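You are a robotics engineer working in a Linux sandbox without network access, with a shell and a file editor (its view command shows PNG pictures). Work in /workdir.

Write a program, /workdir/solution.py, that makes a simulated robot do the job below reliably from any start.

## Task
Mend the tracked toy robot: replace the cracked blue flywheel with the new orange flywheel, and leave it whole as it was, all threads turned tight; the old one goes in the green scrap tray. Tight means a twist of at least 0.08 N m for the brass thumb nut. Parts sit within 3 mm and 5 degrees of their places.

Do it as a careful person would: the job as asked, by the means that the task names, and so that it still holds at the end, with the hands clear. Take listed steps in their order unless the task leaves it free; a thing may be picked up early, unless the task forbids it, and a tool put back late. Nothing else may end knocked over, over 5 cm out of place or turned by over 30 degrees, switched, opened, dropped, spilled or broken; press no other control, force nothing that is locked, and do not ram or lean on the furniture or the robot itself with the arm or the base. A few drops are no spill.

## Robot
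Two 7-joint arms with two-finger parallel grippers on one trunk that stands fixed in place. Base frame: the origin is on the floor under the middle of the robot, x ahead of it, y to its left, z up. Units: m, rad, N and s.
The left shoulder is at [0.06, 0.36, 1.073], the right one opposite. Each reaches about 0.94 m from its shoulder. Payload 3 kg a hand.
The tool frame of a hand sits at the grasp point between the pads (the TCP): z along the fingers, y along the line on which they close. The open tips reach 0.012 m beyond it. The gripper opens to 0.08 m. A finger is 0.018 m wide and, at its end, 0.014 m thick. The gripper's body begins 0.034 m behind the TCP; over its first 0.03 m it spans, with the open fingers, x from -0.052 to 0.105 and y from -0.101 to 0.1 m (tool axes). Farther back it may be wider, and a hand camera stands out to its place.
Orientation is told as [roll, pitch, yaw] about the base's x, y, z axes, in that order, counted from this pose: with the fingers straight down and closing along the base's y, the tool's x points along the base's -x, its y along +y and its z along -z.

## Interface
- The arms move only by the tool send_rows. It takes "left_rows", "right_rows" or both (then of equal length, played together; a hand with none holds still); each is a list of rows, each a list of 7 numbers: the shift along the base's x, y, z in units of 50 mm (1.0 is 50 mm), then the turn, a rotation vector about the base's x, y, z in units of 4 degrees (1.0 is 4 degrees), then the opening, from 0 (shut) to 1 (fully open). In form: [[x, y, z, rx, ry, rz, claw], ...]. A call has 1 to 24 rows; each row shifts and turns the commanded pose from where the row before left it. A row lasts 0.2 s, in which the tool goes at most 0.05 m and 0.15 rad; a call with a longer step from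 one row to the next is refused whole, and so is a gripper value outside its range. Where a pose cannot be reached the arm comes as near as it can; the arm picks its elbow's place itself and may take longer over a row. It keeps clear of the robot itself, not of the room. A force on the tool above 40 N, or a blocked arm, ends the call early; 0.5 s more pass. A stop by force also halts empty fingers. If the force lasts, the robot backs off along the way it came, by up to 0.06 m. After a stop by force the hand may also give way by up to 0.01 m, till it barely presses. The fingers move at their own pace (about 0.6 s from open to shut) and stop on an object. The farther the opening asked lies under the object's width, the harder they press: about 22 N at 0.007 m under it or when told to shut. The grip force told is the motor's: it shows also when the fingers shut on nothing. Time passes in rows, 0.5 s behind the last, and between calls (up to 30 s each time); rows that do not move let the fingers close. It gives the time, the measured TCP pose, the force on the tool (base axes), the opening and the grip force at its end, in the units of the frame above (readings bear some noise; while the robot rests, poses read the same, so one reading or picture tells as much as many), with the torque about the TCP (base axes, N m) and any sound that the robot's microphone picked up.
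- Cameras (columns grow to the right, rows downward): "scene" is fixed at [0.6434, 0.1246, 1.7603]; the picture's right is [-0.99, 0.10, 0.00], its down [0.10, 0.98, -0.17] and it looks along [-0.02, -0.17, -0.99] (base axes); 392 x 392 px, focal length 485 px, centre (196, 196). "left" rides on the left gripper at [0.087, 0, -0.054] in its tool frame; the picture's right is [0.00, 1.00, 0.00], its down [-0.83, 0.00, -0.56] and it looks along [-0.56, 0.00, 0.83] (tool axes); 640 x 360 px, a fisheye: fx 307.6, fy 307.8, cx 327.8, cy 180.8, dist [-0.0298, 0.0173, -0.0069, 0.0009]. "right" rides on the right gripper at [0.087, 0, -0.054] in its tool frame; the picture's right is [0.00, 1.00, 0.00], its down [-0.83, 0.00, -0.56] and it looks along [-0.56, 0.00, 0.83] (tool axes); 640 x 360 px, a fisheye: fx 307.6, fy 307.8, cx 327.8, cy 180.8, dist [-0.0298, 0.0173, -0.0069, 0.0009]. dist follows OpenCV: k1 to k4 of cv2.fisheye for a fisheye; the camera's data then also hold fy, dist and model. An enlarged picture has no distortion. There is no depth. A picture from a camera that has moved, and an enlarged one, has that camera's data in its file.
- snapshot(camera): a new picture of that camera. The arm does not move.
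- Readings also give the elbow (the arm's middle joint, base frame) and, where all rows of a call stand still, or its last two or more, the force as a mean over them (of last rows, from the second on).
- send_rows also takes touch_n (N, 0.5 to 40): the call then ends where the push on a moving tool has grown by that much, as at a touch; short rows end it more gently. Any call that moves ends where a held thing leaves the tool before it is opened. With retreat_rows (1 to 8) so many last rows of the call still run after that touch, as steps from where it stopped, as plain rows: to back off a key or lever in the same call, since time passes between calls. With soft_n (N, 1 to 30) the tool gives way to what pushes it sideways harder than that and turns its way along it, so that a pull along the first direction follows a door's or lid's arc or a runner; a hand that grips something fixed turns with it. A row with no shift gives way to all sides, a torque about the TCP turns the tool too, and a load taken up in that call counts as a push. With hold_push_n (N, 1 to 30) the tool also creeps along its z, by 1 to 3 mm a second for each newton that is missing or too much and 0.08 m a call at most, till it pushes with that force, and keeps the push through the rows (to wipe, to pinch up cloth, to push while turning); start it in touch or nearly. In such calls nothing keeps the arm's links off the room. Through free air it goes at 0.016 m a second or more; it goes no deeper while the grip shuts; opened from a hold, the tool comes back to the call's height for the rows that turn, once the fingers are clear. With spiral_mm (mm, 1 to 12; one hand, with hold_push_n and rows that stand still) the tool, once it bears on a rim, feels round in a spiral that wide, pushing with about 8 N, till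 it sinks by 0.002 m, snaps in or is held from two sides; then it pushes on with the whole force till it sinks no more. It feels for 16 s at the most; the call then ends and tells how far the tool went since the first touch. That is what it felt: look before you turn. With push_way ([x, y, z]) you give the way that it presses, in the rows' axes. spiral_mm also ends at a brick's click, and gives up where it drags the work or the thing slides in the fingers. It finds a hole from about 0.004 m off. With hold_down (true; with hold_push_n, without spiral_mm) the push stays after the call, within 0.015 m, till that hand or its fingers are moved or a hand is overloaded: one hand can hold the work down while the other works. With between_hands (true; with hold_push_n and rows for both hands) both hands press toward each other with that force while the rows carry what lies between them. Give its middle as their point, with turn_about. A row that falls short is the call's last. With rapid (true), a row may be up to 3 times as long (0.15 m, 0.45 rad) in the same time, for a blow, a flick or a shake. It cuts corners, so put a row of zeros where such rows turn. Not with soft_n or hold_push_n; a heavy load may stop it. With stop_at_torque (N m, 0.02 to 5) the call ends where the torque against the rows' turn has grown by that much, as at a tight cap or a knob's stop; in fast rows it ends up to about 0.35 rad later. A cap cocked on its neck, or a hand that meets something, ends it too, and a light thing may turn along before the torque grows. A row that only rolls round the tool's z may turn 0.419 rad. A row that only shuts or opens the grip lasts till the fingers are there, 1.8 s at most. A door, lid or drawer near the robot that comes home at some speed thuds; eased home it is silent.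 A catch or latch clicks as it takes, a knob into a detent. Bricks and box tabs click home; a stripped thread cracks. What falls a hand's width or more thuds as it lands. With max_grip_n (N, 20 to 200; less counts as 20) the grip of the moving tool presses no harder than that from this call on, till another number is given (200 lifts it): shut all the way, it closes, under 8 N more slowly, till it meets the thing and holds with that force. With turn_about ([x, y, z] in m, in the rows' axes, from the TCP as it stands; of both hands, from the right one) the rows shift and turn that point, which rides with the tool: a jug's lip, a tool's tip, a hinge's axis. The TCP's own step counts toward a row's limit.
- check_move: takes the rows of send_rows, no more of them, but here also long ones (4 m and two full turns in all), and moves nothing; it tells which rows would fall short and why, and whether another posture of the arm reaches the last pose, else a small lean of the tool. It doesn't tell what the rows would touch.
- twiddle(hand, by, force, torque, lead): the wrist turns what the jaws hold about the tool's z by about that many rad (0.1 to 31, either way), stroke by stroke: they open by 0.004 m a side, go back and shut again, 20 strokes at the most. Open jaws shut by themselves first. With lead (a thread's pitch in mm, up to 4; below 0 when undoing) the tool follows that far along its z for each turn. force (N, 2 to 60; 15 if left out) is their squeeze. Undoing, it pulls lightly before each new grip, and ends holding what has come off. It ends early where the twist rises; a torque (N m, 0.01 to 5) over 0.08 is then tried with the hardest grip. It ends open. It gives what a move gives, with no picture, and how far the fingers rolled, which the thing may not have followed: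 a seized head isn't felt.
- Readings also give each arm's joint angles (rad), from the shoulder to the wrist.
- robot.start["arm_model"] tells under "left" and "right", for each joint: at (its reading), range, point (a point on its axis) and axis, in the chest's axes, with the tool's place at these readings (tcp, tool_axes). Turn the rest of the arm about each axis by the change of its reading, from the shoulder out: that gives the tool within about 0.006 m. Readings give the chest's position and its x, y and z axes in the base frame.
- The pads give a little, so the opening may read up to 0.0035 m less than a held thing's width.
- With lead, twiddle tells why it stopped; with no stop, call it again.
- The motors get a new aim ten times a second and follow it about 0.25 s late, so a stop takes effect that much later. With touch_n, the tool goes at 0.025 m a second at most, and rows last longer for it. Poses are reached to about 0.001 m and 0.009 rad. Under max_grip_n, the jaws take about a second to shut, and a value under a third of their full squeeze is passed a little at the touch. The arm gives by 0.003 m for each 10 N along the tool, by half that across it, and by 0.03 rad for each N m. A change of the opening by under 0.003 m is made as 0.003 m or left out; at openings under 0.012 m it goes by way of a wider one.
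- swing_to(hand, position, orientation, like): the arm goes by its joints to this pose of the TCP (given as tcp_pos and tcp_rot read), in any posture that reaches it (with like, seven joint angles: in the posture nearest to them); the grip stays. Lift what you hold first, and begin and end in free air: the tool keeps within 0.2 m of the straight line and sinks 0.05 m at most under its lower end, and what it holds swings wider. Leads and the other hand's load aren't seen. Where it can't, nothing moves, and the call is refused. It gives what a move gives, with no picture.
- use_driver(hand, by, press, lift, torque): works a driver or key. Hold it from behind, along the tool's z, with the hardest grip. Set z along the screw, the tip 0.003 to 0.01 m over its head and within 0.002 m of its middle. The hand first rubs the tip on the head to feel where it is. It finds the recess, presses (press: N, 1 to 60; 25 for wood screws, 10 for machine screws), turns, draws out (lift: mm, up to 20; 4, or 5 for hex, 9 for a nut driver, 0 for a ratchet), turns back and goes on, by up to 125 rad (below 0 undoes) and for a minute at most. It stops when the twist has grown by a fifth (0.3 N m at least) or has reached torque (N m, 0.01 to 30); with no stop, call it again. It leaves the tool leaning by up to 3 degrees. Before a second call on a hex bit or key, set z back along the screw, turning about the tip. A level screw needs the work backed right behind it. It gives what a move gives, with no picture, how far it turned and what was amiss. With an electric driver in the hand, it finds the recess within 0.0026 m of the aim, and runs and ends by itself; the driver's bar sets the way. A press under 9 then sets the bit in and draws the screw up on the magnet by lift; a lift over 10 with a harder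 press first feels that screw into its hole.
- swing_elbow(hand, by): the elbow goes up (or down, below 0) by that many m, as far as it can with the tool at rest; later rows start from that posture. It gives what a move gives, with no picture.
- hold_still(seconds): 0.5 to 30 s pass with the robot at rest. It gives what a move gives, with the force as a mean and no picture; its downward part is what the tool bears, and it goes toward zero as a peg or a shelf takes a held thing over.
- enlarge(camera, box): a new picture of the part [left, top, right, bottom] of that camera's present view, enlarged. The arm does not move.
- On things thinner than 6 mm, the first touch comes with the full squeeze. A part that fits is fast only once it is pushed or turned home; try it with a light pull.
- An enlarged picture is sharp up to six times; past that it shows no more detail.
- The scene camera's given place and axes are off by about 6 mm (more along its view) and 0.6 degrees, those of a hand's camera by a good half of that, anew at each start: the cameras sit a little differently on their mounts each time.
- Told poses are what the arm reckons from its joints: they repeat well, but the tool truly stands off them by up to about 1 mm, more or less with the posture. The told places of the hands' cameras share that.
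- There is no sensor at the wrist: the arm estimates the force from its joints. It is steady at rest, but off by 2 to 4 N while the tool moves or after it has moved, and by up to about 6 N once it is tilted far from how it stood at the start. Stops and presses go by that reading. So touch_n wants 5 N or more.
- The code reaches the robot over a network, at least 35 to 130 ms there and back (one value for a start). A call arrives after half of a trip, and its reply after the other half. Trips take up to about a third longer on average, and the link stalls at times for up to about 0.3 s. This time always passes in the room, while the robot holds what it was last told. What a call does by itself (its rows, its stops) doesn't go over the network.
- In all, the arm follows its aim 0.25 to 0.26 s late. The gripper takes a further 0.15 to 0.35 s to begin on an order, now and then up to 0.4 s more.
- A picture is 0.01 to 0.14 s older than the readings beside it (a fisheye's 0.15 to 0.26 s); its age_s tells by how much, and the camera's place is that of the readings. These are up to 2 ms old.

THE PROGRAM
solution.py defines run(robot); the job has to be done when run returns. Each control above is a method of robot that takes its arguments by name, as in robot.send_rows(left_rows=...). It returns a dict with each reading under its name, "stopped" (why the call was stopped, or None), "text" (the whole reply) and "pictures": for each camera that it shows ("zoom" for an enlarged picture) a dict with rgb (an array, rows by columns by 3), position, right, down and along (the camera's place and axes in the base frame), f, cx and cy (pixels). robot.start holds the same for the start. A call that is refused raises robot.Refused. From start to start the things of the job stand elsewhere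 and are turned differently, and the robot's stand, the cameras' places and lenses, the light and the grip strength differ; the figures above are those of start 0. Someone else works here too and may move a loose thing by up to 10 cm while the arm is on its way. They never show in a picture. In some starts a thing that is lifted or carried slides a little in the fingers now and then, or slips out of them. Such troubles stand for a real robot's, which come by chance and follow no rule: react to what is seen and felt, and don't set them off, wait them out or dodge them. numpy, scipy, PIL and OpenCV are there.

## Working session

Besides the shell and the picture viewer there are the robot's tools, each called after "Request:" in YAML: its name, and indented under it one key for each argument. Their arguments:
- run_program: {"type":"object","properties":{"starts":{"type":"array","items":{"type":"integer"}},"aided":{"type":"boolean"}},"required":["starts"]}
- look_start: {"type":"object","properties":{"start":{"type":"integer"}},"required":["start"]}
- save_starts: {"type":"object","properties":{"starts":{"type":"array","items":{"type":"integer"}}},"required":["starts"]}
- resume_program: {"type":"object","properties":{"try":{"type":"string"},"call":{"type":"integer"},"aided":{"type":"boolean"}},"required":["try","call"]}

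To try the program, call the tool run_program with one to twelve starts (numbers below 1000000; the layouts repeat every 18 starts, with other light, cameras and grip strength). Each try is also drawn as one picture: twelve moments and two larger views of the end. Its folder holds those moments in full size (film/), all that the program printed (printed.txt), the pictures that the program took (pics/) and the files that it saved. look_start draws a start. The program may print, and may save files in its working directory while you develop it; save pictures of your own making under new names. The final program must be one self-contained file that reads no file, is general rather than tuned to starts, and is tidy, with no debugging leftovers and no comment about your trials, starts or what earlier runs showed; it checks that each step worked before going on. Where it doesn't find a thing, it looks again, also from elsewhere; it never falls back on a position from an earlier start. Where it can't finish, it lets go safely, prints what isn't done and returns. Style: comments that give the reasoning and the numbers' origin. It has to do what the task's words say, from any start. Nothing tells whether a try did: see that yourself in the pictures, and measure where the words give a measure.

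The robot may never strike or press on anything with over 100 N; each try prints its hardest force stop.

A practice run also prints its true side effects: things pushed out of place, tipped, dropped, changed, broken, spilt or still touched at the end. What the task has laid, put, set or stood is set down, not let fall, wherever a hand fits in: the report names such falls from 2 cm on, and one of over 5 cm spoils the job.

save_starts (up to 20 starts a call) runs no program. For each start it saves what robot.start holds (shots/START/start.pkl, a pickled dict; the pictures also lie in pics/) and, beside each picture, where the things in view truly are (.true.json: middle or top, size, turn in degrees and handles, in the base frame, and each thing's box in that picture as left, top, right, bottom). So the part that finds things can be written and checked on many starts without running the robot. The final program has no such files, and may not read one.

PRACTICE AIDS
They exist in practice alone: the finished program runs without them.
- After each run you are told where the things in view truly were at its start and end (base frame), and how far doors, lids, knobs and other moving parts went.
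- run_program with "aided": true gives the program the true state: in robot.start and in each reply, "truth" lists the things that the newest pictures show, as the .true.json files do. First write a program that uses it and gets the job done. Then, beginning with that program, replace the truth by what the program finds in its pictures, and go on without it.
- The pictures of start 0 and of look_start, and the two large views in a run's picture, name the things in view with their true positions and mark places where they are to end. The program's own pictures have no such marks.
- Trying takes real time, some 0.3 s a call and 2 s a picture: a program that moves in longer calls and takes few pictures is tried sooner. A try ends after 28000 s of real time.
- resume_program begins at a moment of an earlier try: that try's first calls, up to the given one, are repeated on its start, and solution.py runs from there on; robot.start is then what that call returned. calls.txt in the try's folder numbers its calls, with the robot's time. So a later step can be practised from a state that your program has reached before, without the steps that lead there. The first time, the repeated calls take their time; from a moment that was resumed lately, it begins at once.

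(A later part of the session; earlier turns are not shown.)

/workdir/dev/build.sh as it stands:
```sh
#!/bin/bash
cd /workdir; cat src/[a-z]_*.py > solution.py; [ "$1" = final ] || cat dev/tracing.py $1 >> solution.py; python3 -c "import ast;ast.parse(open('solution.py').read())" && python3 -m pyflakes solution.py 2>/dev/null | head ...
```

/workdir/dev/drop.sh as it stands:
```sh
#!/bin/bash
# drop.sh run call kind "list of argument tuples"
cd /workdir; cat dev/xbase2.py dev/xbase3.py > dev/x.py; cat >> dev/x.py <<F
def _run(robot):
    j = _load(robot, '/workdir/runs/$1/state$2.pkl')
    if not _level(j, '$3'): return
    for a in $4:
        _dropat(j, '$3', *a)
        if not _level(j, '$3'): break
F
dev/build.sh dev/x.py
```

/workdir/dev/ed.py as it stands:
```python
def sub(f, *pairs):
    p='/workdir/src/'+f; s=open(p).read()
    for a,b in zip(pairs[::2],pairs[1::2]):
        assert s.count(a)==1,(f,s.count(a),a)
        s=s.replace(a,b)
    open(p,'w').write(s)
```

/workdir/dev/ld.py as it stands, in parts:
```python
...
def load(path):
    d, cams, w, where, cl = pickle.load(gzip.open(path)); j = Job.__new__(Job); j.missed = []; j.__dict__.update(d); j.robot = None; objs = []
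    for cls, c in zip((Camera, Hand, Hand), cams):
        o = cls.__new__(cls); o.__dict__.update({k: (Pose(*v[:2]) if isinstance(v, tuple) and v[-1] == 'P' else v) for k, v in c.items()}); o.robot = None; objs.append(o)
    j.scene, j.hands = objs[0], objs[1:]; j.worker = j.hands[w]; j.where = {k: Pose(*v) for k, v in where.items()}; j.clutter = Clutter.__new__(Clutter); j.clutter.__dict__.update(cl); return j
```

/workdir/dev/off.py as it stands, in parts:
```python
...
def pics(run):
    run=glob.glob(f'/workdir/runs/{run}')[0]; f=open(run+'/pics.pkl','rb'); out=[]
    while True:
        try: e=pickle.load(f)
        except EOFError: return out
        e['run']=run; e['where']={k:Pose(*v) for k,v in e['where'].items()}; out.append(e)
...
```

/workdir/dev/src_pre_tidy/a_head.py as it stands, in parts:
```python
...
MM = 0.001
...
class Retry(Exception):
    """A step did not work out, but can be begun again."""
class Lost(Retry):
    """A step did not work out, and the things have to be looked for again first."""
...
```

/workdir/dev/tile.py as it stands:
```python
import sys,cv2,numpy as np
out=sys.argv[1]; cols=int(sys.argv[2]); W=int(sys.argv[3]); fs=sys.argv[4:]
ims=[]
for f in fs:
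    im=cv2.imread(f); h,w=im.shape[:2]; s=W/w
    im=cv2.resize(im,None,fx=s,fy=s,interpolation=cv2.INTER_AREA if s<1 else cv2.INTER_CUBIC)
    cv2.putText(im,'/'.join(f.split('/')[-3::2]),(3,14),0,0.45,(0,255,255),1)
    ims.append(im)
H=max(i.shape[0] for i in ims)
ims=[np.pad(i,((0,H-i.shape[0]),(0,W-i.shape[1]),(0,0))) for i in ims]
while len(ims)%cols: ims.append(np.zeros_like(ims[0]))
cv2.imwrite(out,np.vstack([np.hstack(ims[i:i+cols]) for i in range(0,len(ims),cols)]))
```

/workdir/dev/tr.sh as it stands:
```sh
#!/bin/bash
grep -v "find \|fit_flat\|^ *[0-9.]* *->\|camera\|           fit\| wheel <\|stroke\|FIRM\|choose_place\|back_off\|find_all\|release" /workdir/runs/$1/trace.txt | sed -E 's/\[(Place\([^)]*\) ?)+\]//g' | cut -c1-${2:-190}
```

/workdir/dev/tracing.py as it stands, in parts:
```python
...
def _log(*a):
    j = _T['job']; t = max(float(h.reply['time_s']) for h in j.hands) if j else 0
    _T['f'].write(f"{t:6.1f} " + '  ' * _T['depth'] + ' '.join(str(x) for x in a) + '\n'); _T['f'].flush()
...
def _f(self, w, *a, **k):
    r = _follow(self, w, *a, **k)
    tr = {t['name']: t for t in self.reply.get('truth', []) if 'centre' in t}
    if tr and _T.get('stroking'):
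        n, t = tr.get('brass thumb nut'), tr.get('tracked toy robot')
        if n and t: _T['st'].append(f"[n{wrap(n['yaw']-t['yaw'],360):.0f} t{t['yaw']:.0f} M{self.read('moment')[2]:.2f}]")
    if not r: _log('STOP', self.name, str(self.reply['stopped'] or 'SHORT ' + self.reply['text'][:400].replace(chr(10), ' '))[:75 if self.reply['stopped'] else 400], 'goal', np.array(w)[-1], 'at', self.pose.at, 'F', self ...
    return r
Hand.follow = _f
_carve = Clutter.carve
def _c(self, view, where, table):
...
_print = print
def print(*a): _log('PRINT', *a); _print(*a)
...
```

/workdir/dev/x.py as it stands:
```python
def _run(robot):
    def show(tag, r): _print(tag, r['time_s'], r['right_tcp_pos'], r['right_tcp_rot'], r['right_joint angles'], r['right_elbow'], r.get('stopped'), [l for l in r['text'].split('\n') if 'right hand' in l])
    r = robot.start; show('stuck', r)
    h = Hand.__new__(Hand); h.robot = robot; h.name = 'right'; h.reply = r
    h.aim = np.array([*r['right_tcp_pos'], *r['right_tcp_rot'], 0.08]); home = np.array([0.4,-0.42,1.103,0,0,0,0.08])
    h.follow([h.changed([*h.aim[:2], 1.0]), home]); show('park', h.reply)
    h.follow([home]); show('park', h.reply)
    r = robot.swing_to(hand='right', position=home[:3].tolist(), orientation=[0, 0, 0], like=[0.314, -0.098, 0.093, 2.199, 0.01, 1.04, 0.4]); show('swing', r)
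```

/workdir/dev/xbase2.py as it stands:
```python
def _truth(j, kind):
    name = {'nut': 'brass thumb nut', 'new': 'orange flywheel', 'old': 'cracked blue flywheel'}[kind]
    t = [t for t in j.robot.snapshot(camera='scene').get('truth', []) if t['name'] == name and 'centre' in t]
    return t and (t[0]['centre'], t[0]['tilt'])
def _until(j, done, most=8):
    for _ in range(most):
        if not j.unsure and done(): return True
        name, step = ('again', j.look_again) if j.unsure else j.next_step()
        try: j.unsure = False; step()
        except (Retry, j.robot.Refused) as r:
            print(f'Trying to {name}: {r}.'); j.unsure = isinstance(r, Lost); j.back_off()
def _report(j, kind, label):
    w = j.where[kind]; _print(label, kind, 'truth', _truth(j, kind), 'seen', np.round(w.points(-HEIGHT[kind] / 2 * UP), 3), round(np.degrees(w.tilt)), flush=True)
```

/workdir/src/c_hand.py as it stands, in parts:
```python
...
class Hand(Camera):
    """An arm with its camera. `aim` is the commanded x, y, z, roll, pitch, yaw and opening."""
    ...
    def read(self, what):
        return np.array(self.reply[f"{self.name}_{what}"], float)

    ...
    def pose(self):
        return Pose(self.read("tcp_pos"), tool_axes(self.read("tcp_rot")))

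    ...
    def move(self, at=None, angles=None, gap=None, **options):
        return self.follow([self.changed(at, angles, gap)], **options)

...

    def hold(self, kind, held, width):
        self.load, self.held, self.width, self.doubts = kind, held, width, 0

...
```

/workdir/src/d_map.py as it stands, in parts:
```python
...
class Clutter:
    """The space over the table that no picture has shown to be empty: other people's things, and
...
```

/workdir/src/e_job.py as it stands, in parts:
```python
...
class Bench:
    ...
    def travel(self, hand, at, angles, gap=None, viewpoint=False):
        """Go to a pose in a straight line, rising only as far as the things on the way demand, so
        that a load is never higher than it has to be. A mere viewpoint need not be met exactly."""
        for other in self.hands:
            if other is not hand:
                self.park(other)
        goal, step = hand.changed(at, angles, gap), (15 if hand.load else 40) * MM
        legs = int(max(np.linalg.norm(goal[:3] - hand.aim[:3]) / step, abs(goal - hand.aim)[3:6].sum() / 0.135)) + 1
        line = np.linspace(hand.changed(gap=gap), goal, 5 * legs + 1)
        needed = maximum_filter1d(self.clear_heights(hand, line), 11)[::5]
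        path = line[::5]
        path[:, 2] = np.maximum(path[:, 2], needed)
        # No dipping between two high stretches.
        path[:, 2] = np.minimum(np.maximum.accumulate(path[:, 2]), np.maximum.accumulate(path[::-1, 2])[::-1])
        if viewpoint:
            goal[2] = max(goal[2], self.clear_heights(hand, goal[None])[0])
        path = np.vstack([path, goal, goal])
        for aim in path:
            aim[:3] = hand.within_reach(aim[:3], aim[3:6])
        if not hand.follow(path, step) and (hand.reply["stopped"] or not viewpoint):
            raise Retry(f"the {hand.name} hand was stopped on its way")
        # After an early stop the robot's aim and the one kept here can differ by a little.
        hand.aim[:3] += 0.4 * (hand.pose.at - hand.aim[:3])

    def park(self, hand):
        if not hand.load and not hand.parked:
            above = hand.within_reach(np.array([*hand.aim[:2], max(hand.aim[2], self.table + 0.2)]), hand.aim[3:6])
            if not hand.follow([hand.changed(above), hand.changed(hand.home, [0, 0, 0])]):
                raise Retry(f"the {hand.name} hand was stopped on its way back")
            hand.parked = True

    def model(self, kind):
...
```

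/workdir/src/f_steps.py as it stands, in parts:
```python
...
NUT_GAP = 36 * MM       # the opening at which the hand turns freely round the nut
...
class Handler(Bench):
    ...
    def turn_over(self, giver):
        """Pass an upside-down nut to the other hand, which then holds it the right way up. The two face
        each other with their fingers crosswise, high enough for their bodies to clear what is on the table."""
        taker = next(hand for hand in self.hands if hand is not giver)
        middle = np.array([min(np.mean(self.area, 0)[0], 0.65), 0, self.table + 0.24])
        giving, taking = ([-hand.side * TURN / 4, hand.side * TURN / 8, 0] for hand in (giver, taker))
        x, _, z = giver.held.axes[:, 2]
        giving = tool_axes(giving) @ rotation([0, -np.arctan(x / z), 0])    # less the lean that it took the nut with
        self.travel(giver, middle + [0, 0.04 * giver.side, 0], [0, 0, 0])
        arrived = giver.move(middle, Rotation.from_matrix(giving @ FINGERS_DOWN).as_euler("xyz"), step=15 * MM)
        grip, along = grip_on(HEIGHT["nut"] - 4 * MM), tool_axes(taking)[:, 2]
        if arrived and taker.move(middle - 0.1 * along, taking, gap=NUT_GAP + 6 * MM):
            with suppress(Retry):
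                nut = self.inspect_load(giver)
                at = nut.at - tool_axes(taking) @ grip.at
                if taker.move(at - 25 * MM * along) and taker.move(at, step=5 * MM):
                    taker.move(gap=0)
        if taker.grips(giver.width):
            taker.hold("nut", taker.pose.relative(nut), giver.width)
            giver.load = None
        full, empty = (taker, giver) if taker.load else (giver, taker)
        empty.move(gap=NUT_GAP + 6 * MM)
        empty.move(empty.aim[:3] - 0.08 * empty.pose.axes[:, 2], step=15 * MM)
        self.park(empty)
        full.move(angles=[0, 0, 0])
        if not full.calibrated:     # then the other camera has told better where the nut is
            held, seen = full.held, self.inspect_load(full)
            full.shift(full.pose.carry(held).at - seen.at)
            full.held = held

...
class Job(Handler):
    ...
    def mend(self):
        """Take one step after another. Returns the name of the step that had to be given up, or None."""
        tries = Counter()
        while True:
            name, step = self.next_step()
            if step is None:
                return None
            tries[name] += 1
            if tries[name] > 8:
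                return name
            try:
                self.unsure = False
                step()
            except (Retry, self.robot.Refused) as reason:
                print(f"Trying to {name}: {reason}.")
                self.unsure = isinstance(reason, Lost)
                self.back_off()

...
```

```bash
cd /workdir; python3 - <<'E'
exec(open('dev/ed.py').read())
sub('e_job.py',
'''            raise Retry(f"the {hand.name} hand was stopped on its way")
''','''            raise Lost(f"the {hand.name} hand was stopped on its way")
''',
'''                raise Retry(f"the {hand.name} hand was stopped on its way back")
            hand.parked = True
''','''                raise Lost(f"the {hand.name} hand was stopped on its way back")
            hand.unwind()
            hand.parked = True
''')
sub('c_hand.py',
'''    def hold(self, kind, held, width):
''','''    def unwind(self):
        """The elbow wanders aside during the work, and reaching out like that can wind the shoulder
        to the end of its range. So, in free air, go back to a posture like the first."""
        if abs(self.read("joint angles")[2]) > 0.3:     # the upper arm's roll: 0 with the elbow on top
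            with suppress(self.robot.Refused):
                self.reply = self.robot.swing_to(
                    hand=self.name, position=self.aim[:3].tolist(), orientation=self.aim[3:6].tolist(),
                    like=list(self.robot.start[f"{self.name}_joint angles"]))

    def hold(self, kind, held, width):
''')
sub('f_steps.py','if tries[name] > 8:','if tries[name] > 12:')
E
cat runs/057_start184/printed.txt; cat src/b_vision.py
```

```text
   ok ([-111.0, -65.0, -59.0], 0)
The thumb nut has slipped out of the fingers.
DROP nut (12, 33) 45 true ([115.0, 73.0, -45.0], 180) seen [119.0, 73.0, -56.0] 180
   ok ([-69.0, -78.0, -59.0], 0)
The thumb nut has slipped out of the fingers.
DROP nut (2, 2) 103 true [] seen [57.0, 77.0, -59.0] 178
   - there was no way to take the thumb nut where it lay.
   - the right hand was stopped on its way.
   - the right hand was stopped on its way.
   - the right hand was stopped on its way.
   - the right hand was stopped on its way.
   - the right hand was stopped on its way.
   - the right hand was stopped on its way.
   FAILED ([45.0, 76.0, -59.0], 180)
# ---------------------------------------------------------------------------------------------
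# Edge models. Each gives, for an eye in the thing's frame, the edges that can be seen from there
# as rows [point, tangent], in mm. Without `spun` they leave out what depends on the thing's yaw.

def ring(radius, z, count):
    angles = (np.arange(count) + 0.5) * TURN / count
    return np.hstack([radius * heading(angles) + z * UP, heading(angles + TURN / 4)])


def polyline(corners, count):
    corners = np.array(corners, float)
    sides = np.diff(corners, axis=0)
    along = (np.arange(count)[:, None] + 0.5) / count
    points = (corners[:-1, None] + along * sides[:, None]).reshape(-1, 3)
    return np.hstack([points, np.repeat(unit(sides), count, 0)])


def flanks(eye, radius, low, high, count):
    """The two lines in which the eye sees the side of a cylinder end."""
    toward = np.arctan2(eye[1], eye[0])
    aside = np.arccos(min(1, radius / max(np.hypot(*eye[:2]), 1e-9)))
    return np.vstack([polyline([radius * heading(toward + side * aside) + z * UP for z in (low, high)], count)
                      for side in (1, -1)])


def unhidden(edges, eye, solids):
    """The edges that no cylinder (x of its axis, radius, low, high) hides from the eye."""
    points = edges[:, :3]
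    rays = eye - points
    climb = np.where(abs(rays[:, 2]) < 1e-6, 1e-6, rays[:, 2])
    keep = np.ones(len(edges), bool)
    for x, radius, low, high in solids:
        enter, leave = np.sort([(low - points[:, 2]) / climb, (high - points[:, 2]) / climb], axis=0)
        enter = np.maximum(enter, 0)
        start = points[:, :2] - [x, 0]
        nearest = np.clip(-(start * rays[:, :2]).sum(1) / (rays[:, :2] ** 2).sum(1), enter, leave)
        keep &= (leave <= enter) | (np.linalg.norm(start + nearest[:, None] * rays[:, :2], axis=1) > radius)
    return edges[keep]


def wheel_edges(eye, spun, covers=()):
    rims = np.vstack([ring(23.97, 0, 96), ring(23.97, -10, 64)])
    edges, solids = [ring(3.3, 0, 24)], [(0, 23.7, -9.9, -0.1), *covers]
    if spun:
        rims = rims[abs(rims[:, 1]) > 5.5]
        for end in (1, -1):
            edges += [polyline([(end * 24.2, y, 0), (end * 28.2, y, 0)], 5) for y in (-4.95, 4.95)]
            edges += [polyline([(end * 28.8, -4, z), (end * 28.8, 4, z)], 7) for z in (0, -10)]
            solids.append((end * 24, 4.6, -9.9, -0.1))
    return unhidden(np.vstack([rims, *edges]), eye, solids)


def nut_edges(eye, spun, covers=()):
    """A head with 24 teeth and a 0.6 mm chamfer, over a plain collar."""
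    def rim(inset, z):
        if not spun:
            return ring(11.7 - inset, z, 48)
        k = np.arange(49)
        return polyline((np.where(k % 2, 11.42, 12) - inset)[:, None] * heading(k * TURN / 48) + z * UP, 2)

    def facing(edges, rise):
        normals = unit(edges[:, :3] * [1, 1, 0]) + rise * UP
        return edges[(normals * (eye - edges[:, :3])).sum(1) > 0]

    edges = [rim(0.6, 0) if eye[2] > 0 else facing(rim(0.6, 0), 1),
             rim(0, -8.4) if eye[2] < -8.4 else facing(rim(0, -8.4), 0),
             ring(3.28, 0, 32), ring(3.28, -14, 32), ring(6.5, -14, 32)]
    if spun:
        edges.append(facing(rim(0, -0.6), 1))
    if abs(unit(eye)[2]) < 0.5:
        edges += [flanks(eye, 11.9, -8, -1, 8), flanks(eye, 6.5, -14, -8.4, 6)]
    return unhidden(np.vstack(edges), eye, [(0, 11.2, -8.3, -0.7), (0, 6.3, -13.9, -0.1), *covers])


def stud_edges(eye, spun, covers=()):
    """The stud, with the flat of its tip, and the two steps of the hub under it."""
    edges = np.vstack([ring(2, 0, 24), flanks(eye, 3, -20, -2, 30), ring(7.98, -21, 48),
                       flanks(eye, 7.98, -28, -22, 4), ring(11.9, -29.4, 32)])
    return unhidden(edges, eye, [(0, 2.9, -21, -1), (0, 7.8, -29.4, -21.1), *covers])


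def toy_edges(eye, spun, covers=()):
    """The red parts, which tell the toy's heading: the nose wedge and the bricks at the rear."""
    ridge, lip = np.array([32, 0, -38.3]), np.array([62, 0, -63.1])
    side = np.array([0, 24, 0])
    wedge = [ridge - side, ridge + side]
    if (eye - ridge) @ np.cross(lip - ridge, side) > 0:
        wedge += [lip + side, lip - side, ridge - side]
    bricks = [(x, y, -29.5) for x, y in ((-47.8, -24), (-47.8, 24), (-31.9, 24), (-31.9, -24), (-47.8, -24))]
    return unhidden(np.vstack([polyline(wedge, 24), polyline(bricks, 18)]), eye, [(0, 12, -41, -29), *covers])


def tray_edges(eye, spun, covers=()):
    """The outline: on each side the rim or the foot, whichever the eye sees farther out."""
    edges = []
    for k in range(4):
        out, side = heading(k * TURN / 4), heading((k + 1) * TURN / 4)
        z = 25 if eye @ out < 49.8 else 4
        edges.append(polyline([49.8 * out + z * UP + end * side for end in (-38, 38)], 40))
    return np.vstack(edges)


class Model(namedtuple("Model", "edges period size tolerance covers", defaults=[()])):
    """An edge model, the period of its symmetry, its radius, how far its edges may be from the true
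    ones, and the cylinders that stand in front of it."""

    def covered(self, covers):
        return self._replace(covers=covers)

    def seen(self, pose, view, spun=True):
        edges = self.edges((view.eye - pose.at) @ pose.axes / MM, spun, self.covers)
        return pose.points(MM * edges[:, :3]), edges[:, 3:] @ pose.axes.T


WHEEL = Model(wheel_edges, TURN / 2, 24 * MM, 0.2 * MM)
STUD = Model(stud_edges, 0, 12 * MM, 0.1 * MM)
MODEL = {"old": WHEEL, "new": WHEEL,
         "nut": Model(nut_edges, TURN / 24, 12 * MM, 0.1 * MM),
         "toy": Model(toy_edges, TURN, 50 * MM, 0.4 * MM),
         "tray": Model(tray_edges, TURN / 4, 50 * MM, 1.2 * MM)}


# ---------------------------------------------------------------------------------------------
# Pictures

class View:
    """A picture and its camera. `fix` corrects the told camera: a shift and a turn in its own axes."""

    def __init__(self, picture, fix, blocked=None):
        self.picture, self.fix, self.rgb = picture, fix, picture["rgb"]
        told = np.array([picture["right"], picture["down"], picture["along"]], float)
        self.eye = np.array(picture["position"]) + fix[:3] @ told
        self.axes = rotation(fix[3:]).T @ told
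        self.focal = np.array([picture["f"], picture.get("fy") or picture["f"]])
        self.centre = np.array([picture["cx"], picture["cy"]]) - 0.5    # to whole-numbered pixel middles
        self.dist = picture.get("dist")
        self.size = np.array(self.rgb.shape[1::-1])
        self.blocked = np.zeros(self.rgb.shape[:2], np.uint8) if blocked is None else blocked
        self.fields = {}

    def project(self, points):
        local = (points - self.eye) @ self.axes.T
        if self.dist is None:
            return local[..., :2] / np.maximum(local[..., 2:], 1e-4) * self.focal + self.centre
        angle = np.arctan2(np.linalg.norm(local[..., :2], axis=-1, keepdims=True), local[..., 2:])
        bent = angle * np.polyval([*self.dist[::-1], 1], np.minimum(angle, 1.3) ** 2)
        return unit(local[..., :2]) * bent * self.focal + self.centre

    def pixels_per_metre(self, point):
        return self.focal[0] / np.linalg.norm(point - self.eye)

    def sample(self, image, pixels):
        index = np.clip(pixels + 0.5, 0, self.size - 1).astype(int)
        return image[index[..., 1], index[..., 0]]

    def shows(self, pixels):
        return ((pixels > 2) & (pixels < self.size - 3)).all(-1) & (self.sample(self.blocked, pixels) == 0)

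    def at_height(self, point, z):
        """Where the line of sight through the point is at this height."""
        return self.eye + (point - self.eye) * (z - self.eye[2]) / (point[2] - self.eye[2])

    def block(self, corners):
        """Leave out what a convex body with these corners covers."""
        outline = np.clip(self.project(corners), -5000, 5000).astype(np.int32)
        cv2.fillConvexPoly(self.blocked, cv2.convexHull(outline), 1)

    def edge_normals(self, points, tangents):
        pixels = self.project(points)
        along = unit(self.project(points + 0.1 * MM * tangents) - pixels)
        return pixels, np.stack([-along[..., 1], along[..., 0]], -1)

    def tints(self):
        """Log red/green, log green/blue and log brightness, each counted from the picture's median.
        The table fills most of any picture, so this takes out the light and the colour cast."""
        logs = np.log(self.rgb.astype(np.float32) + 8)
        tints = np.dstack([logs[..., 0] - logs[..., 1], logs[..., 1] - logs[..., 2], logs.mean(2)])
        return tints - np.median(tints[(self.rgb.max(2) > 35) & (self.blocked == 0)], axis=0)

    def channels(self):
        """Red, green and blue, smoothed and lifted by 8 levels so that grain does not sway their ratios."""
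        return np.moveaxis(cv2.GaussianBlur(self.rgb, (0, 0), 1).astype(np.float32) + 8, 2, 0)

    def green(self):
        """The same view with only the tray's colour left, so that only its outline makes edges."""
        red, green, blue = self.channels()
        mask = 200 * ((green > 1.12 * red) & (green > 1.1 * blue)).astype(np.uint8)
        return View({**self.picture, "rgb": np.dstack([mask] * 3)}, self.fix, self.blocked)

    def brass(self):
        """A mask of the brass colour, closed over the stripes that glare leaves on the nut's teeth.
        In warm and cold light alike, green^2 / (red * blue) is 1.3 to 3 on brass and about 1 on wood."""
        red, green, blue = self.channels()
        yellow = green ** 2 / (red * blue)
        mask = ((yellow > 1.2 * np.clip(np.median(yellow), 0.95, 1.3)) & (red > 0.95 * green)).astype(np.uint8)
        return cv2.morphologyEx(mask, cv2.MORPH_CLOSE, disc(self.size[0] // 60))

    def field(self, slack):
        slack = max(1, round(slack))
        if slack not in self.fields:
            self.fields[slack] = direction_field(self.rgb, slack)
        return self.fields[slack]


def direction_field(rgb, slack):
    """The edge direction at each pixel as (cos, sin) of twice its angle, spread over `slack` pixels.
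    Contrast above the grain (about 5 grey levels) counts fully, so faint and strong edges weigh alike."""
    blur = max(0.8, 0.35 * slack)
    image = cv2.GaussianBlur(rgb.astype(np.float32), (0, 0), blur)
    gx, gy = (cv2.Sobel(image, -1, *order, scale=1 / 8) for order in ((1, 0), (0, 1)))
    xx, yy, xy = (gx * gx).sum(2), (gy * gy).sum(2), (gx * gy).sum(2)
    field = np.dstack([xx - yy, 2 * xy]) / (xx + yy + (5 / blur) ** 2)[..., None]
    return cv2.GaussianBlur(field, (0, 0), 0.3 * slack)


def agreement(view, points, tangents, slack):
    """How well the picture's edges run along the model's (1 at best), within `slack` metres."""
    pixels, normals = view.edge_normals(points, tangents)
    field = view.sample(view.field(slack * view.pixels_per_metre(points.reshape(-1, 3).mean(0))), pixels)
    nx, ny = normals[..., 0], normals[..., 1]
    shown = view.shows(pixels)
    total = (shown * (field[..., 0] * (nx * nx - ny * ny) + field[..., 1] * 2 * nx * ny)).sum(-1)
    return total / np.maximum(shown.sum(-1), 0.7 * shown.shape[-1])


def best_shift(view, model, guess, reach, depth, step, spun=False):
    """Try every place within `reach` across the line of sight and `depth` along it."""
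    sight = guess.at - view.eye
    across = unit(np.cross(sight, view.axes[1]))
    steps = np.arange(-round(reach / step), round(reach / step) + 1) * step
    # One step in depth changes the thing's apparent size by one step across.
    stride = np.linalg.norm(sight) * step / model.size
    depths = np.arange(-round(depth / stride), round(depth / stride) + 1) * stride
    grid = np.array([(a, b, d) for a in steps for b in steps for d in depths if np.hypot(a, b) < reach + step])
    shifts = grid @ [across, unit(np.cross(sight, across)), unit(sight)]
    points, tangents = model.seen(guess, view, spun)
    scores = agreement(view, points[::2] + shifts[:, None], tangents[::2], step)
    return Pose(guess.at + shifts[scores.argmax()], guess.axes, scores.max())


def best_spin(view, model, guess):
    """Try the turns about the thing's axis, in steps that move its rim by a fraction of its features."""
    step = min(model.period / 12, 1 * MM / model.size)
    angles = np.arange(-model.period / 2, model.period / 2, step)
    poses = [Pose(guess.at, guess.axes @ rotation(angle * UP)) for angle in angles]
    return max(poses, key=lambda pose: agreement(view, *model.seen(pose, view), step * model.size))


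def nearest_edges(image, pixels, normals, reach):
    """Along each normal, the offset (to a fraction of a pixel) and the weight of the likeliest edge."""
    offsets = np.arange(-reach - 1, reach + 1.01, 0.5)
    lines = (pixels[:, None] + offsets[:, None] * normals[:, None]).astype(np.float32)
    profile = cv2.remap(image, lines[..., 0], lines[..., 1], cv2.INTER_CUBIC, borderMode=cv2.BORDER_REPLICATE)
    slope = np.linalg.norm(profile[:, 2:] - profile[:, :-2], axis=2)
    before, here, after, offsets = slope[:, :-2], slope[:, 1:-1], slope[:, 2:], offsets[2:-2]
    peaks = (here >= before) & (here > after)
    best = np.arange(len(pixels)), (peaks * np.sqrt(here) * np.exp(-0.5 * (offsets / reach) ** 2)).argmax(1)
    before, here, after = before[best], here[best], after[best]
    fraction = np.clip((before - after) / np.minimum(before - 2 * here + after, -1e-6), -2, 2) / 4
    return offsets[best[1]] + fraction, peaks[best] * here ** 2 / (here ** 2 + 9)


def refine(view, model, guess, give, reaches, spun=True):
    """Pull the model onto the edges, looking for them within each of `reaches` (mm) in turn.
    `give` is how far the guess may be off: three shifts in base axes and three turns in its own."""
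    image = cv2.GaussianBlur(view.rgb.astype(np.float32), (0, 0), 1)
    per_mm = view.pixels_per_metre(guess.at) * MM
    stiffness = np.array(give, float) ** -2
    change, pose = np.zeros(6), guess

    def changed(by):
        return Pose(guess.at + by[:3], guess.axes @ rotation(by[3:]))

    for reach in np.maximum(1.5, per_mm * np.array(reaches)):
        points, tangents = model.seen(pose, view, spun)
        pixels, normals = view.edge_normals(points, tangents)
        shown = view.shows(pixels)
        if shown.sum() < 20:
            return Pose(guess.at, guess.axes)
        pixels, normals, local = pixels[shown], normals[shown], (points[shown] - pose.at) @ pose.axes
        offsets, weights = nearest_edges(image, pixels, normals, reach)

        def misses(by):
            return ((view.project(changed(by).points(local)) - pixels) * normals).sum(1) - offsets

        for _ in range(4):
            miss = misses(change)
            slopes = np.array([misses(change + 1e-6 * axis) - miss for axis in np.eye(6)]) / 1e-6
            trust = weights / (1 + (miss / (0.3 * reach)) ** 2) ** 2 / (0.6 * reach) ** 2
            change = change - np.linalg.solve((slopes * trust) @ slopes.T + np.diag(stiffness),
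                                              (slopes * trust) @ miss + stiffness * change)
        pose = changed(change)
    met = abs(misses(change)) < max(0.8, model.tolerance / MM * per_mm)
    pose.share = (weights * met).sum() / max(len(met), 0.5 * len(points))
    return pose


def fit(view, model, guess, reach, depth, lean=0.05):
    """The pose of a round thing near the guess. Its tilt may differ from the guess's by about `lean`."""
    step = max(model.size / 24, reach / 22)
    loose = [max(5 * MM, depth / 2)] * 3 + [lean, lean]
    reaches = np.array([1, 0.6, 0.4, 0.3, 0.3]) * (0.8 if model.size > 20 * MM else 0.5)
    poses = []
    # A chamfer's bright edge can pass for the rim at another distance, so a doubtful fit is made
    # once more, beginning at the distance expected.
    for depths in (depth, 0):
        pose = best_shift(view, model, guess, reach, depths, step)
        pose = refine(view, model, pose, loose + [0.001], (1.4 * step / MM, 0.7 * step / MM), spun=False)
        if model.period:
            pose = best_spin(view, model, pose)
        poses.append(refine(view, model, pose, loose + [0.2 if model.period else 0.001], reaches))
        if poses[0].share > 0.8:
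            break
    return max(poses, key=lambda pose: pose.share)


def attitudes(kind, middle, count):
    """A part's poses about its middle, spaced `count` to a turn. A wheel is the same from both sides."""
    for tilt in np.arange(count // (2 if kind == "nut" else 4) + 1) * TURN / count:
        for way in np.linspace(0, TURN, max(1, round(count * np.sin(tilt))), endpoint=False):
            axes = rotation(tilt * heading(way))
            yield Pose(middle + HEIGHT[kind] / 2 * axes[:, 2], axes)


def fit_brass(view, middle, reach):
    """The poses in which the nut would best fill the brass-coloured patch near `middle`. From the side,
    its teeth make so many edges that a search by edges alone goes astray."""
    scale, brass = view.pixels_per_metre(middle), view.brass()
    pixels = np.argwhere(brass)[:, ::-1]
    patches = view.sample(label(brass)[0], pixels)
    near = np.linalg.norm(pixels - view.project(middle), axis=1) < (reach + RADIUS["nut"]) * scale
    if not near.any():
        return []
    ways = heading(np.arange(32) * TURN / 32)[:, :2].T
    extents = (pixels[patches == np.bincount(patches[near]).argmax()] @ ways).max(0)
    corners = MM * np.vstack([ring(*size, 24)[:, :3] for size in ((11.2, 0), (11.8, -0.6), (11.8, -8.4), (6.5, -14))])
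    found = {}
    for start in attitudes("nut", middle, 8):
        def changed(by):
            return Pose(start.at + by[:3], start.axes @ rotation([*by[3:], 0]))

        result = least_squares(lambda by: ((view.project(changed(by).points(corners)) @ ways).max(0) - extents) / scale,
                               np.zeros(5), method="lm", max_nfev=120)
        pose = changed(result.x)
        if result.fun.std() < 0.8 * MM and all(pose.relative(other).tilt > 0.1 for other in found):
            found[pose] = result.cost
    return sorted(found, key=found.get)[:5]


def fit_tumbled(view, kind, middle, reach, depth):
    """The pose of a part that may lie any way up: try attitudes 18 degrees apart and fit the best few."""
    def merit(pose):
        """Some attitude or other matches stray edges too easily, so more is asked for."""
        if kind != "nut":
            # Within 20 degrees of edge-on, a wheel is only two lines, like the edge of any board.
            return pose.share * (abs(unit(view.eye - pose.at) @ pose.axes[:, 2]) > 0.35)
        head = pose.points(-5 * MM * UP)
        inside, outside = (view.sample(brass, view.project(head + ring(radius, 0, 24)[:, :3] @ view.axes)).mean()
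                           for radius in (5 * MM, 17 * MM))
        return pose.share * (inside > 0.6 and outside < 0.1)

    model, brass = MODEL[kind], view.brass()
    guesses = sorted((best_shift(view, model, guess, reach, depth, model.size / 9)
                      for guess in attitudes(kind, middle, 20)), key=merit)[-5:]
    poses = [fit(view, model, guess, 3 * MM, min(depth, 20 * MM), lean=0.2) for guess in guesses]
    if kind == "nut":
        poses += [fit(view, model, guess, 1 * MM, 0, lean=0.1) for guess in fit_brass(view, middle, reach)
                  if np.linalg.norm(guess.at - middle) < reach + 2 * depth]
    best = max(poses, key=merit)
    return Pose(best.at, best.axes, merit(best))


def fit_flat(view, model, guess, reach, spin):
    """The pose of the toy or the tray, which stand level at a known height."""
    step = max(1.5 * MM, reach / 8)
    turns = np.arange(-round(spin * model.size / step), round(spin * model.size / step) + 1) * step / model.size
    pose = max((best_shift(view, model, upright(guess.at, guess.yaw + turn), reach, 0, step, True)
                for turn in turns), key=lambda found: found.share)
    pose.at = view.at_height(pose.at, guess.at[2])
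    give = [max(reach, 0.3 * MM)] * 2 + [0.5 * MM, 0.001, 0.001, 0.2]
    return refine(view, model, pose, give, (1.5 * step / MM, 2, 1.2, 1))


def colour_fits(view, kind, pose):
    """Whether a part has its colour. Side and bore are included: they keep it best when the top glares.
    In all lights, log red/blue is under 0.05 on most of the blue wheel and over 0.2 on the others."""
    body = np.vstack([ring(share * RADIUS[kind], -drop * HEIGHT[kind], 24)[:, :3]
                      for share, drop in ((0.08, 0), (0.7, 0), (0.9, 0), (0.97, 0.3), (0.97, 0.5))])
    red, _, blue = view.sample(view.rgb, view.project(pose.points(body))).astype(float).T + 8
    return (np.median(np.log(red / blue)) < 0.13) == (kind == "old")


def candidates(view, kind, level, count):
    """The likeliest places of a thing in a wide picture, from a plan of it drawn at that level."""
    cell = 1.5 * MM
    plan = np.stack(np.broadcast_arrays(np.arange(0.3, 1.2, cell), np.arange(-0.6, 0.7, cell)[:, None], level), -1)
    pixels = view.project(plan).astype(np.float32)
    steep = apart(plan, view.eye) < 1.5 * (view.eye[2] - level)     # seen any flatter, all shapes are alike
    shown = cv2.erode((view.shows(pixels) & steep).astype(np.uint8), np.ones((3, 3))).astype(np.float32)

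    def drawn(image):
        return cv2.remap(image, pixels[..., 0], pixels[..., 1], cv2.INTER_LINEAR, borderMode=cv2.BORDER_REPLICATE)

    def mean_over(image, mask):
        return cv2.filter2D(image * shown, -1, (mask / abs(mask).sum()).astype(np.float32))

    redness, warmth, light = np.moveaxis(drawn(view.tints()), 2, 0)
    side = np.arange(-round(1.2 * SPAN[kind] / cell), round(1.2 * SPAN[kind] / cell) + 1) * cell / MM
    x, y = np.meshgrid(side, side)
    if kind in RADIUS:
        # A round outline, with more of the part's colour inside it than round it. The orange top
        # can be as pale as the table, but is then brighter.
        colour = np.clip({"old": -(redness + warmth) / 0.6, "nut": warmth / 0.6,
                          "new": np.minimum(redness / 0.15 + 1, redness / 0.5 + light / 0.5)}[kind], 0, 1)
        away, angle = np.hypot(x, y) * MM / RADIUS[kind], 2 * np.arctan2(y, x)
        outline = np.exp(-0.5 * ((away - 1) * RADIUS[kind] / cell) ** 2)
        field = direction_field(drawn(view.rgb), 1)
        scores = (mean_over(field[..., 0], outline * np.cos(angle)) + mean_over(field[..., 1], outline * np.sin(angle))
                  + mean_over(colour, (away > 0.5) & (away < 0.9)) - mean_over(colour, (away > 1.2) & (away < 1.45)))
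        yaws = np.zeros_like(scores)
    else:
        colour = np.clip(redness / 0.5 - 0.6 if kind == "toy" else np.minimum(-redness / 0.2 - 1, warmth / 0.1), 0, 1)
        turns, sheets = np.arange(0, MODEL[kind].period, TURN / 36), []
        for turn in turns:
            u, v = x * np.cos(turn) + y * np.sin(turn), y * np.cos(turn) - x * np.sin(turn)
            if kind == "toy":
                patches = (abs(v) < 24) & ((abs(u - 47) < 15) | (abs(u + 40) < 8))
                rest = (abs(v) < 36) & (abs(u - 7) < 66) & ~patches & (np.hypot(u, v) > 34)
            else:
                edge = np.maximum(abs(u), abs(v))
                patches, rest = (edge > 35) & (edge < 49), (edge > 53) & (edge < 62)
            sheets.append(mean_over(colour, patches) - mean_over(colour, rest))
        scores, yaws = np.max(sheets, 0), turns[np.argmax(sheets, 0)]
    found = []
    for _ in range(count):
        best = np.unravel_index(scores.argmax(), scores.shape)
        if scores[best] < 0.25:
            break
        found.append(upright(plan[best], yaws[best]))
        scores[apart(plan, plan[best]) < SPAN[kind]] = 0
    return found
```

```bash
cd /workdir; grep -n " 419\.[0-9]" runs/057_start184/calls.txt; ls runs/057_start184/*.pkl; sed -n 244,250p runs/057_start184/calls.txt;  dev/drop.sh 057_start184 83 nut "[((0,14),),((-40,8),),((45,5),)]"
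```

```text
241:241 419.4 s send_rows
242:242 419.5 s snapshot
243:243 419.7 s enlarge
runs/057_start184/pics.pkl
runs/057_start184/state1.pkl
runs/057_start184/state130.pkl
runs/057_start184/state26.pkl
runs/057_start184/state59.pkl
runs/057_start184/state83.pkl
244 420.0 s enlarge
245 420.3 s enlarge
246 421.3 s enlarge
247 422.3 s enlarge
248 422.5 s enlarge
249 428.9 s send_rows
250 431.2 s send_rows
2094 solution.py
```

Request:
resume_program:
  try: "057_start184"
  call: 248
  aided: true

```text
start 184: the program ran to its end; ended at 583 s after 77 calls; force stops 0; side effects: flywheel nut is still touched; picture: runs/060_start184/film.png
truly, at the start (base frame, m): tracked toy robot middle [0.717, 0.019, 0.833], turned -132.0 degrees; orange flywheel middle [0.799, 0.185, 0.805], turned -160.0 degrees; brass thumb nut middle [0.72, 0.022, 0.863], turned -132.0 degrees; cracked blue flywheel middle [0.72, 0.022, 0.851], turned -132.0 degrees; green scrap tray top [0.74, -0.13, 0.804], turned -87.0 degrees; green scrap tray middle [0.74, -0.13, 0.813], turned -87.0 degrees
truly, at the end (base frame, m): tracked toy robot middle [0.718, 0.017, 0.833], turned -118.0 degrees; orange flywheel middle [0.72, 0.021, 0.851], turned -121.0 degrees; brass thumb nut middle [0.66, 0.019, 0.971], turned -15.0 degrees; cracked blue flywheel middle [0.74, -0.13, 0.809], turned -118.0 degrees; green scrap tray top [0.74, -0.131, 0.804], turned -87.0 degrees; green scrap tray middle [0.74, -0.131, 0.813], turned -87.0 degrees; trophy cup middle [0.935, 0.05, 0.853], turned -100.0 degrees; red score dial middle [0.953, -0.077, 0.817], turned to 0.0 degrees (shut 0.0, open 200.0); blue score dial middle [0.953, -0.169, 0.817], turned to 0.0 degrees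 (shut 0.0, open 200.0)
truly, parts that move: red score dial turns from 0 (shut) to 200 (open) degrees: 0 at the start, 0 to 0 on the way, 0 at the end; blue score dial turns from 0 (shut) to 200 (open) degrees: 0 at the start, 0 to 0 on the way, 0 at the end
   - there was no way to take the thumb nut where it lay.
   - the thumb nut is not where it was.
   - the right hand was stopped on its way.
   - the right hand was stopped on its way.
   - the right hand was stopped on its way.
   FAILED ([30.0, -52.0, 105.0], 1)
```

```bash
cd /workdir; dev/tr.sh 060_start184 900 | sed -E 's/SHORT time_s.*right_force:/SHORT/' | cut -c1-260; python3 - <<'E'
import pickle
f=open('runs/060_start184/pics.pkl','rb')
while True:
    try: e=pickle.load(f)
    except EOFError: break
    c=e['camera']
    if c!='scene': print(e['n'], c, e['read'][c+'_tcp_pos'], e['read'][c+'_tcp_rot'], e['read'][c+'_joint angles'])
E
grep -v "send_rows\|enlarge\|snapshot" runs/060_start184/calls.txt
```

```text
 419.4 set_aside nut
 419.4   take nut 
 419.4     look_closely nut
 431.1       fit pic1 nut <[0.7608, -0.0655, 0.8] yaw -4.4 tilt 179.8 s 0.92> off [-0.3, -0.6, 0.0]
 431.1     choose_grip nut  -> None
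 431.1   extend_map right nut
 452.9   choose_grip nut  -> None
 452.9   draw_clear nut
 462.7     STOP right stopped in row 13 (right hand): the force on the tool changed by as much as goal [ 0.7591 -0.0574  0.8191  0.     -0.      1.7453  0.    ] at [ 0.7593 -0.0564  0.8264] F [ 1.1 -0.1  1.6] gap 0.0
 465.8 PRINT    - there was no way to take the thumb nut where it lay.
 474.2     fit pic9 nut <[0.7686, -0.0563, 0.797] yaw -11.4 tilt 178.0 s 0.27> off [7.8, 9.2, -3.0]
 474.2     TUMBLED pic9 nut <[0.7689, -0.0477, 0.8] yaw -126.1 tilt 177.4 s 0.84> 1.1s
 474.2 set_aside nut
 474.2   take nut 
 474.2     look_closely nut
 484.5       fit pic12 nut <[0.769, -0.0486, 0.7997] yaw -125.1 tilt 179.6 s 0.87> off [0.1, -0.8, -0.4]
 484.5       TUMBLED pic12 nut <[0.7689, -0.0486, 0.7996] yaw 114.9 tilt 179.7 s 0.88> 2.6s
 484.5     choose_grip nut  -> Grip(right lean -0.25 yaw 1.66 w 0.024)
 484.5     close_on nut Grip(right lean -0.25 yaw 1.66 w 0.024)
 492.2       fit pic13 nut <[0.7687, -0.0491, 0.7998] yaw -125.1 tilt 179.7 s 0.92> off [-0.3, -0.5, 0.1]
 496.1       fit pic14 nut <[0.7792, -0.0534, 0.8093] yaw -120.1 tilt 179.1 s 0.22> off [10.5, -4.3, 9.6]
 496.1       TUMBLED pic14 nut <[0.7696, -0.0223, 0.7948] yaw -116.9 tilt 160.5 s 0.00> 3.5s
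 496.1 PRINT    - the thumb nut is not where it was.
 508.3     fit pic18 nut <[0.769, -0.0481, 0.799] yaw -125.9 tilt 177.7 s 0.84> off [0.3, 1.0, -0.7]
 508.3     TUMBLED pic18 nut <[0.769, -0.048, 0.7991] yaw -5.9 tilt 177.6 s 0.85> 1.0s
 508.3 set_aside nut
 508.3   take nut 
 508.3     look_closely nut
 518.2       fit pic21 nut <[0.7689, -0.0485, 0.8] yaw -125.1 tilt 179.7 s 0.85> off [-0.2, -0.6, 0.0]
 518.2       TUMBLED pic21 nut <[0.7689, -0.0485, 0.8] yaw 114.9 tilt 179.7 s 0.85> 2.6s
 518.2     choose_grip nut  -> Grip(left lean -0.25 yaw -1.66 w 0.024)
 518.2     close_on nut Grip(left lean -0.25 yaw -1.66 w 0.024)
 534.1       fit pic22 nut <[0.7686, -0.0474, 0.7996] yaw -125.4 tilt 179.8 s 0.91> off [-0.3, 1.1, -0.3]
 538.0       fit pic23 nut <[0.7685, -0.0476, 0.7988] yaw -125.3 tilt 179.8 s 0.78> off [-0.1, -0.2, -0.9]
 538.0       TUMBLED pic23 nut <[0.7685, -0.0476, 0.7988] yaw -5.3 tilt 179.8 s 0.78> 3.1s
 544.2     fit pic24 nut <[0.7679, -0.0474, 0.8077] yaw -125.2 tilt 179.9 s 0.83> off [-0.5, 0.1, 0.0]
 544.2   turn_over left
 558.0     fit pic25 nut <[0.65, -0.0165, 1.0398] yaw -0.5 tilt 89.4 s 0.84> off [0.1, -0.7, 0.3]
 577.0   lay right 
 579.0     STOP right SHORT  goal [ 0.6863  0.1204  0.829   0.009  -0.0049 -0.4363  0.    ] at [0.6596 0.0189 0.9819] F [ 0.9 -1.2  0.8] gap 0.0229
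 579.0 PRINT    - the right hand was stopped on its way.
 579.0 set_aside nut
 579.0   take nut 
 579.0   lay right 
 581.5     STOP right SHORT time_s: 581.5 left_tcp_pos: [0.3999, 0.42, 1.1027] left_tcp_rot: [-0.002, -0.002, 0.002] left_force: [1.0, 1.0, 0.9] left_moment: [0.12, -0.01, -0.11] left_finger_gap: 0.0425 left_grasp_force: 0.1 left_joint angles: [0.281, -0.724, 
 581.5 PRINT    - the right hand was stopped on its way.
 581.5 set_aside nut
 581.5   take nut 
 581.5   lay right 
 582.5     STOP right SHORT time_s: 582.5 left_tcp_pos: [0.3999, 0.42, 1.1027] left_tcp_rot: [-0.002, -0.002, 0.002] left_force: [1.0, 1.0, 0.8] left_moment: [0.14, -0.01, -0.1] left_finger_gap: 0.0425 left_grasp_force: 0.1 left_joint angles: [0.281, -0.724, -
 582.5 PRINT    - the right hand was stopped on its way.
 582.5 STATE 77
 582.5 END pictures 30 real 152
1 right [0.7619, -0.0634, 0.865] [0.003, -0.002, -2.435] [0.611, 0.953, -0.323, 1.176, 0.298, 1.058, -3.58]
2 right [0.7423, 0.0153, 1.0212] [0.002, 0.002, -1.354] [0.897, 1.086, -0.983, 0.789, 0.831, 1.55, 1.62]
3 right [0.6812, -0.0785, 1.0207] [0.002, 0.003, 0.182] [1.162, 0.679, -0.97, 1.539, 0.583, 1.237, -0.08]
4 right [0.7709, -0.143, 1.0209] [0.001, 0.004, 1.716] [0.723, 0.798, -0.682, 1.168, 0.478, 1.333, -1.632]
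5 right [0.791, -0.0747, 1.021] [0.005, 0.002, -3.038] [0.524, 0.983, -0.365, 0.716, 0.297, 1.478, -2.958]
12 right [0.7697, -0.0477, 0.8774] [-0.003, -0.003, -3.023] [0.583, 0.993, -0.288, 1.058, 0.271, 1.126, -2.957]
13 right [0.7703, -0.0495, 0.8605] [-0.002, -0.25, 1.656] [0.628, 0.993, -0.415, 1.162, 0.684, 1.052, -1.607]
14 right [0.7689, -0.049, 0.8161] [0.0, -0.25, 1.656] [0.611, 1.059, -0.382, 1.15, 0.693, 0.993, -1.623]
21 right [0.77, -0.0473, 0.8775] [0.003, -0.002, -3.019] [0.592, 0.998, -0.3, 1.051, 0.276, 1.131, -2.96]
22 left [0.7688, -0.0481, 0.8612] [0.0, -0.246, -1.667] [0.52, 1.178, -0.098, 0.763, 0.351, 1.131, -1.319]
23 left [0.7682, -0.047, 0.8166] [0.0, -0.246, -1.667] [0.513, 1.257, -0.084, 0.731, 0.349, 1.082, -1.328]
24 left [0.7681, -0.047, 0.824] [0.0, -0.244, -1.667] [0.515, 1.237, -0.084, 0.749, 0.347, 1.086, -1.328]
25 left [0.6495, 0.0005, 1.0395] [-1.349, 0.754, 0.323] [0.621, 0.382, -0.309, 1.967, 1.885, 1.173, 0.01]
180 304.1 s hold_still
238 415.3 s hold_still
267 474.2 s swing_to
284 508.3 s swing_to
296 529.2 s swing_to
315 572.9 s swing_to
```

```bash
cd /workdir; python3 - <<'E'
s=open('dev/tracing.py').read()
a=s.index("    if not r: _log('STOP'"); b=s.index("\n",a)
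s=s[:a]+"""    if not r: _log('STOP', self.name, str(self.reply['stopped'])[:75] if self.reply['stopped'] else ('SHORT', [l[20:] for l in self.reply['text'].split(chr(10)) if ' hand ' in l], self.read('joint angles')), 'goal', np.array(w)[-1], 'at', self.pose.at, 'F', self.read('force'), 'gap', self.read('finger_gap'))"""+s[b:]
open('dev/tracing.py','w').write(s)
E
sed -n 300,326p runs/060_start184/calls.txt
cat > dev/x.py <<'E'
def _run(robot):
    def show(tag, r): _print(tag, r['time_s'], r['right_tcp_pos'], r['right_tcp_rot'], r['right_joint angles'], r['right_elbow'], r.get('stopped'), [l for l in r['text'].split('\n') if 'right hand' in l])
    r = robot.start; show('stuck', r); _print(r['left_joint angles'])
E
dev/build.sh dev/x.py
```

```text
300 538.0 s send_rows
301 538.1 s enlarge
302 543.0 s send_rows
303 544.2 s send_rows
304 544.3 s enlarge
305 549.8 s send_rows
306 554.0 s send_rows
307 558.0 s send_rows
308 558.2 s enlarge
309 560.1 s send_rows
310 561.9 s send_rows
311 564.4 s send_rows
312 565.7 s send_rows
313 567.5 s send_rows
314 572.0 s send_rows
315 572.9 s swing_to
316 577.0 s send_rows
317 579.0 s send_rows
318 579.1 s snapshot
319 579.3 s enlarge
320 579.6 s enlarge
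321 579.9 s enlarge
322 580.1 s enlarge
323 581.5 s send_rows
324 582.5 s send_rows
325 582.7 s snapshot
2054 solution.py
```

Request:
resume_program:
  try: "060_start184"
  call: 318

```text
start 184: the program ran to its end; ended at 579 s after 0 calls; force stops 0; side effects: flywheel nut is still touched; picture: runs/061_start184/film.png
truly, at the start (base frame, m): tracked toy robot middle [0.717, 0.019, 0.833], turned -132.0 degrees; orange flywheel middle [0.799, 0.185, 0.805], turned -160.0 degrees; brass thumb nut middle [0.72, 0.022, 0.863], turned -132.0 degrees; cracked blue flywheel middle [0.72, 0.022, 0.851], turned -132.0 degrees; green scrap tray top [0.74, -0.13, 0.804], turned -87.0 degrees; green scrap tray middle [0.74, -0.13, 0.813], turned -87.0 degrees
truly, at the end (base frame, m): tracked toy robot middle [0.718, 0.017, 0.833], turned -118.0 degrees; orange flywheel middle [0.72, 0.021, 0.851], turned -121.0 degrees; brass thumb nut middle [0.659, 0.02, 0.973], turned -15.0 degrees; cracked blue flywheel middle [0.74, -0.13, 0.809], turned -118.0 degrees; green scrap tray top [0.74, -0.131, 0.804], turned -87.0 degrees; green scrap tray middle [0.74, -0.131, 0.813], turned -87.0 degrees; trophy cup middle [0.935, 0.05, 0.853], turned -100.0 degrees; red score dial middle [0.953, -0.077, 0.817], turned to 0.0 degrees (shut 0.0, open 200.0); blue score dial middle [0.953, -0.169, 0.817], turned to 0.0 degrees (shut 0.0, open 200.0)
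truly, parts that move: red score dial turns from 0 (shut) to 200 (open) degrees: 0 at the start, 0 to 0 on the way, 0 at the end; blue score dial turns from 0 (shut) to 200 (open) degrees: 0 at the start, 0 to 0 on the way, 0 at the end; white flipper toy robot rear wheels turns from 0 (shut) to 360 (open) degrees: -0 at the start, -0 to -0 on the way, -0 at the end
stuck 579.1 [0.6594, 0.0191, 0.982] [0.003, 0.0, -0.122] [2.859, -1.311, -1.581, 1.384, -1.312, 1.606, 1.227] [0.3761, -0.366, 1.153] None []
[0.281, -0.724, -0.391, 2.601, -0.269, 1.236, 0.072]
```

```bash
cd /workdir; python3 - <<'E'
exec(open('dev/ed.py').read())
sub('f_steps.py',
'''        if arrived and taker.move(middle - 0.1 * along, taking, gap=NUT_GAP + 6 * MM):
''','''        # The taker reaches out first and turns sideways then, so that its elbow passes over the shoulder.
        if arrived and taker.move(middle - 0.2 * along) and taker.move(middle - 0.1 * along, taking, NUT_GAP + 6 * MM):
''',
'''        full.move(angles=[0, 0, 0])
''','''        full.move(angles=[0, 0, 0])
        full.unwind()
''')
s=open('dev/tracing.py').read()
s=s.replace("_carve = Clutter.carve","""_unw = Hand.unwind
def _u(self):
    q = self.read('joint angles'); _unw(self)
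    if abs(q[2]) > 0.3: _log('UNWIND', self.name, q[:3], self.read('joint angles')[:3], self.reply['stopped'])
Hand.unwind = _u
_carve = Clutter.carve""")
open('dev/tracing.py','w').write(s)
E
dev/drop.sh 057_start184 83 nut "[((0,14),),((-40,8),),((45,5),)]"; python3 dev/tile.py dev/t.png 3 400 runs/060_start184/p013.png runs/060_start184/p014.png runs/060_start184/p023.png
```

```text
2101 solution.py
```

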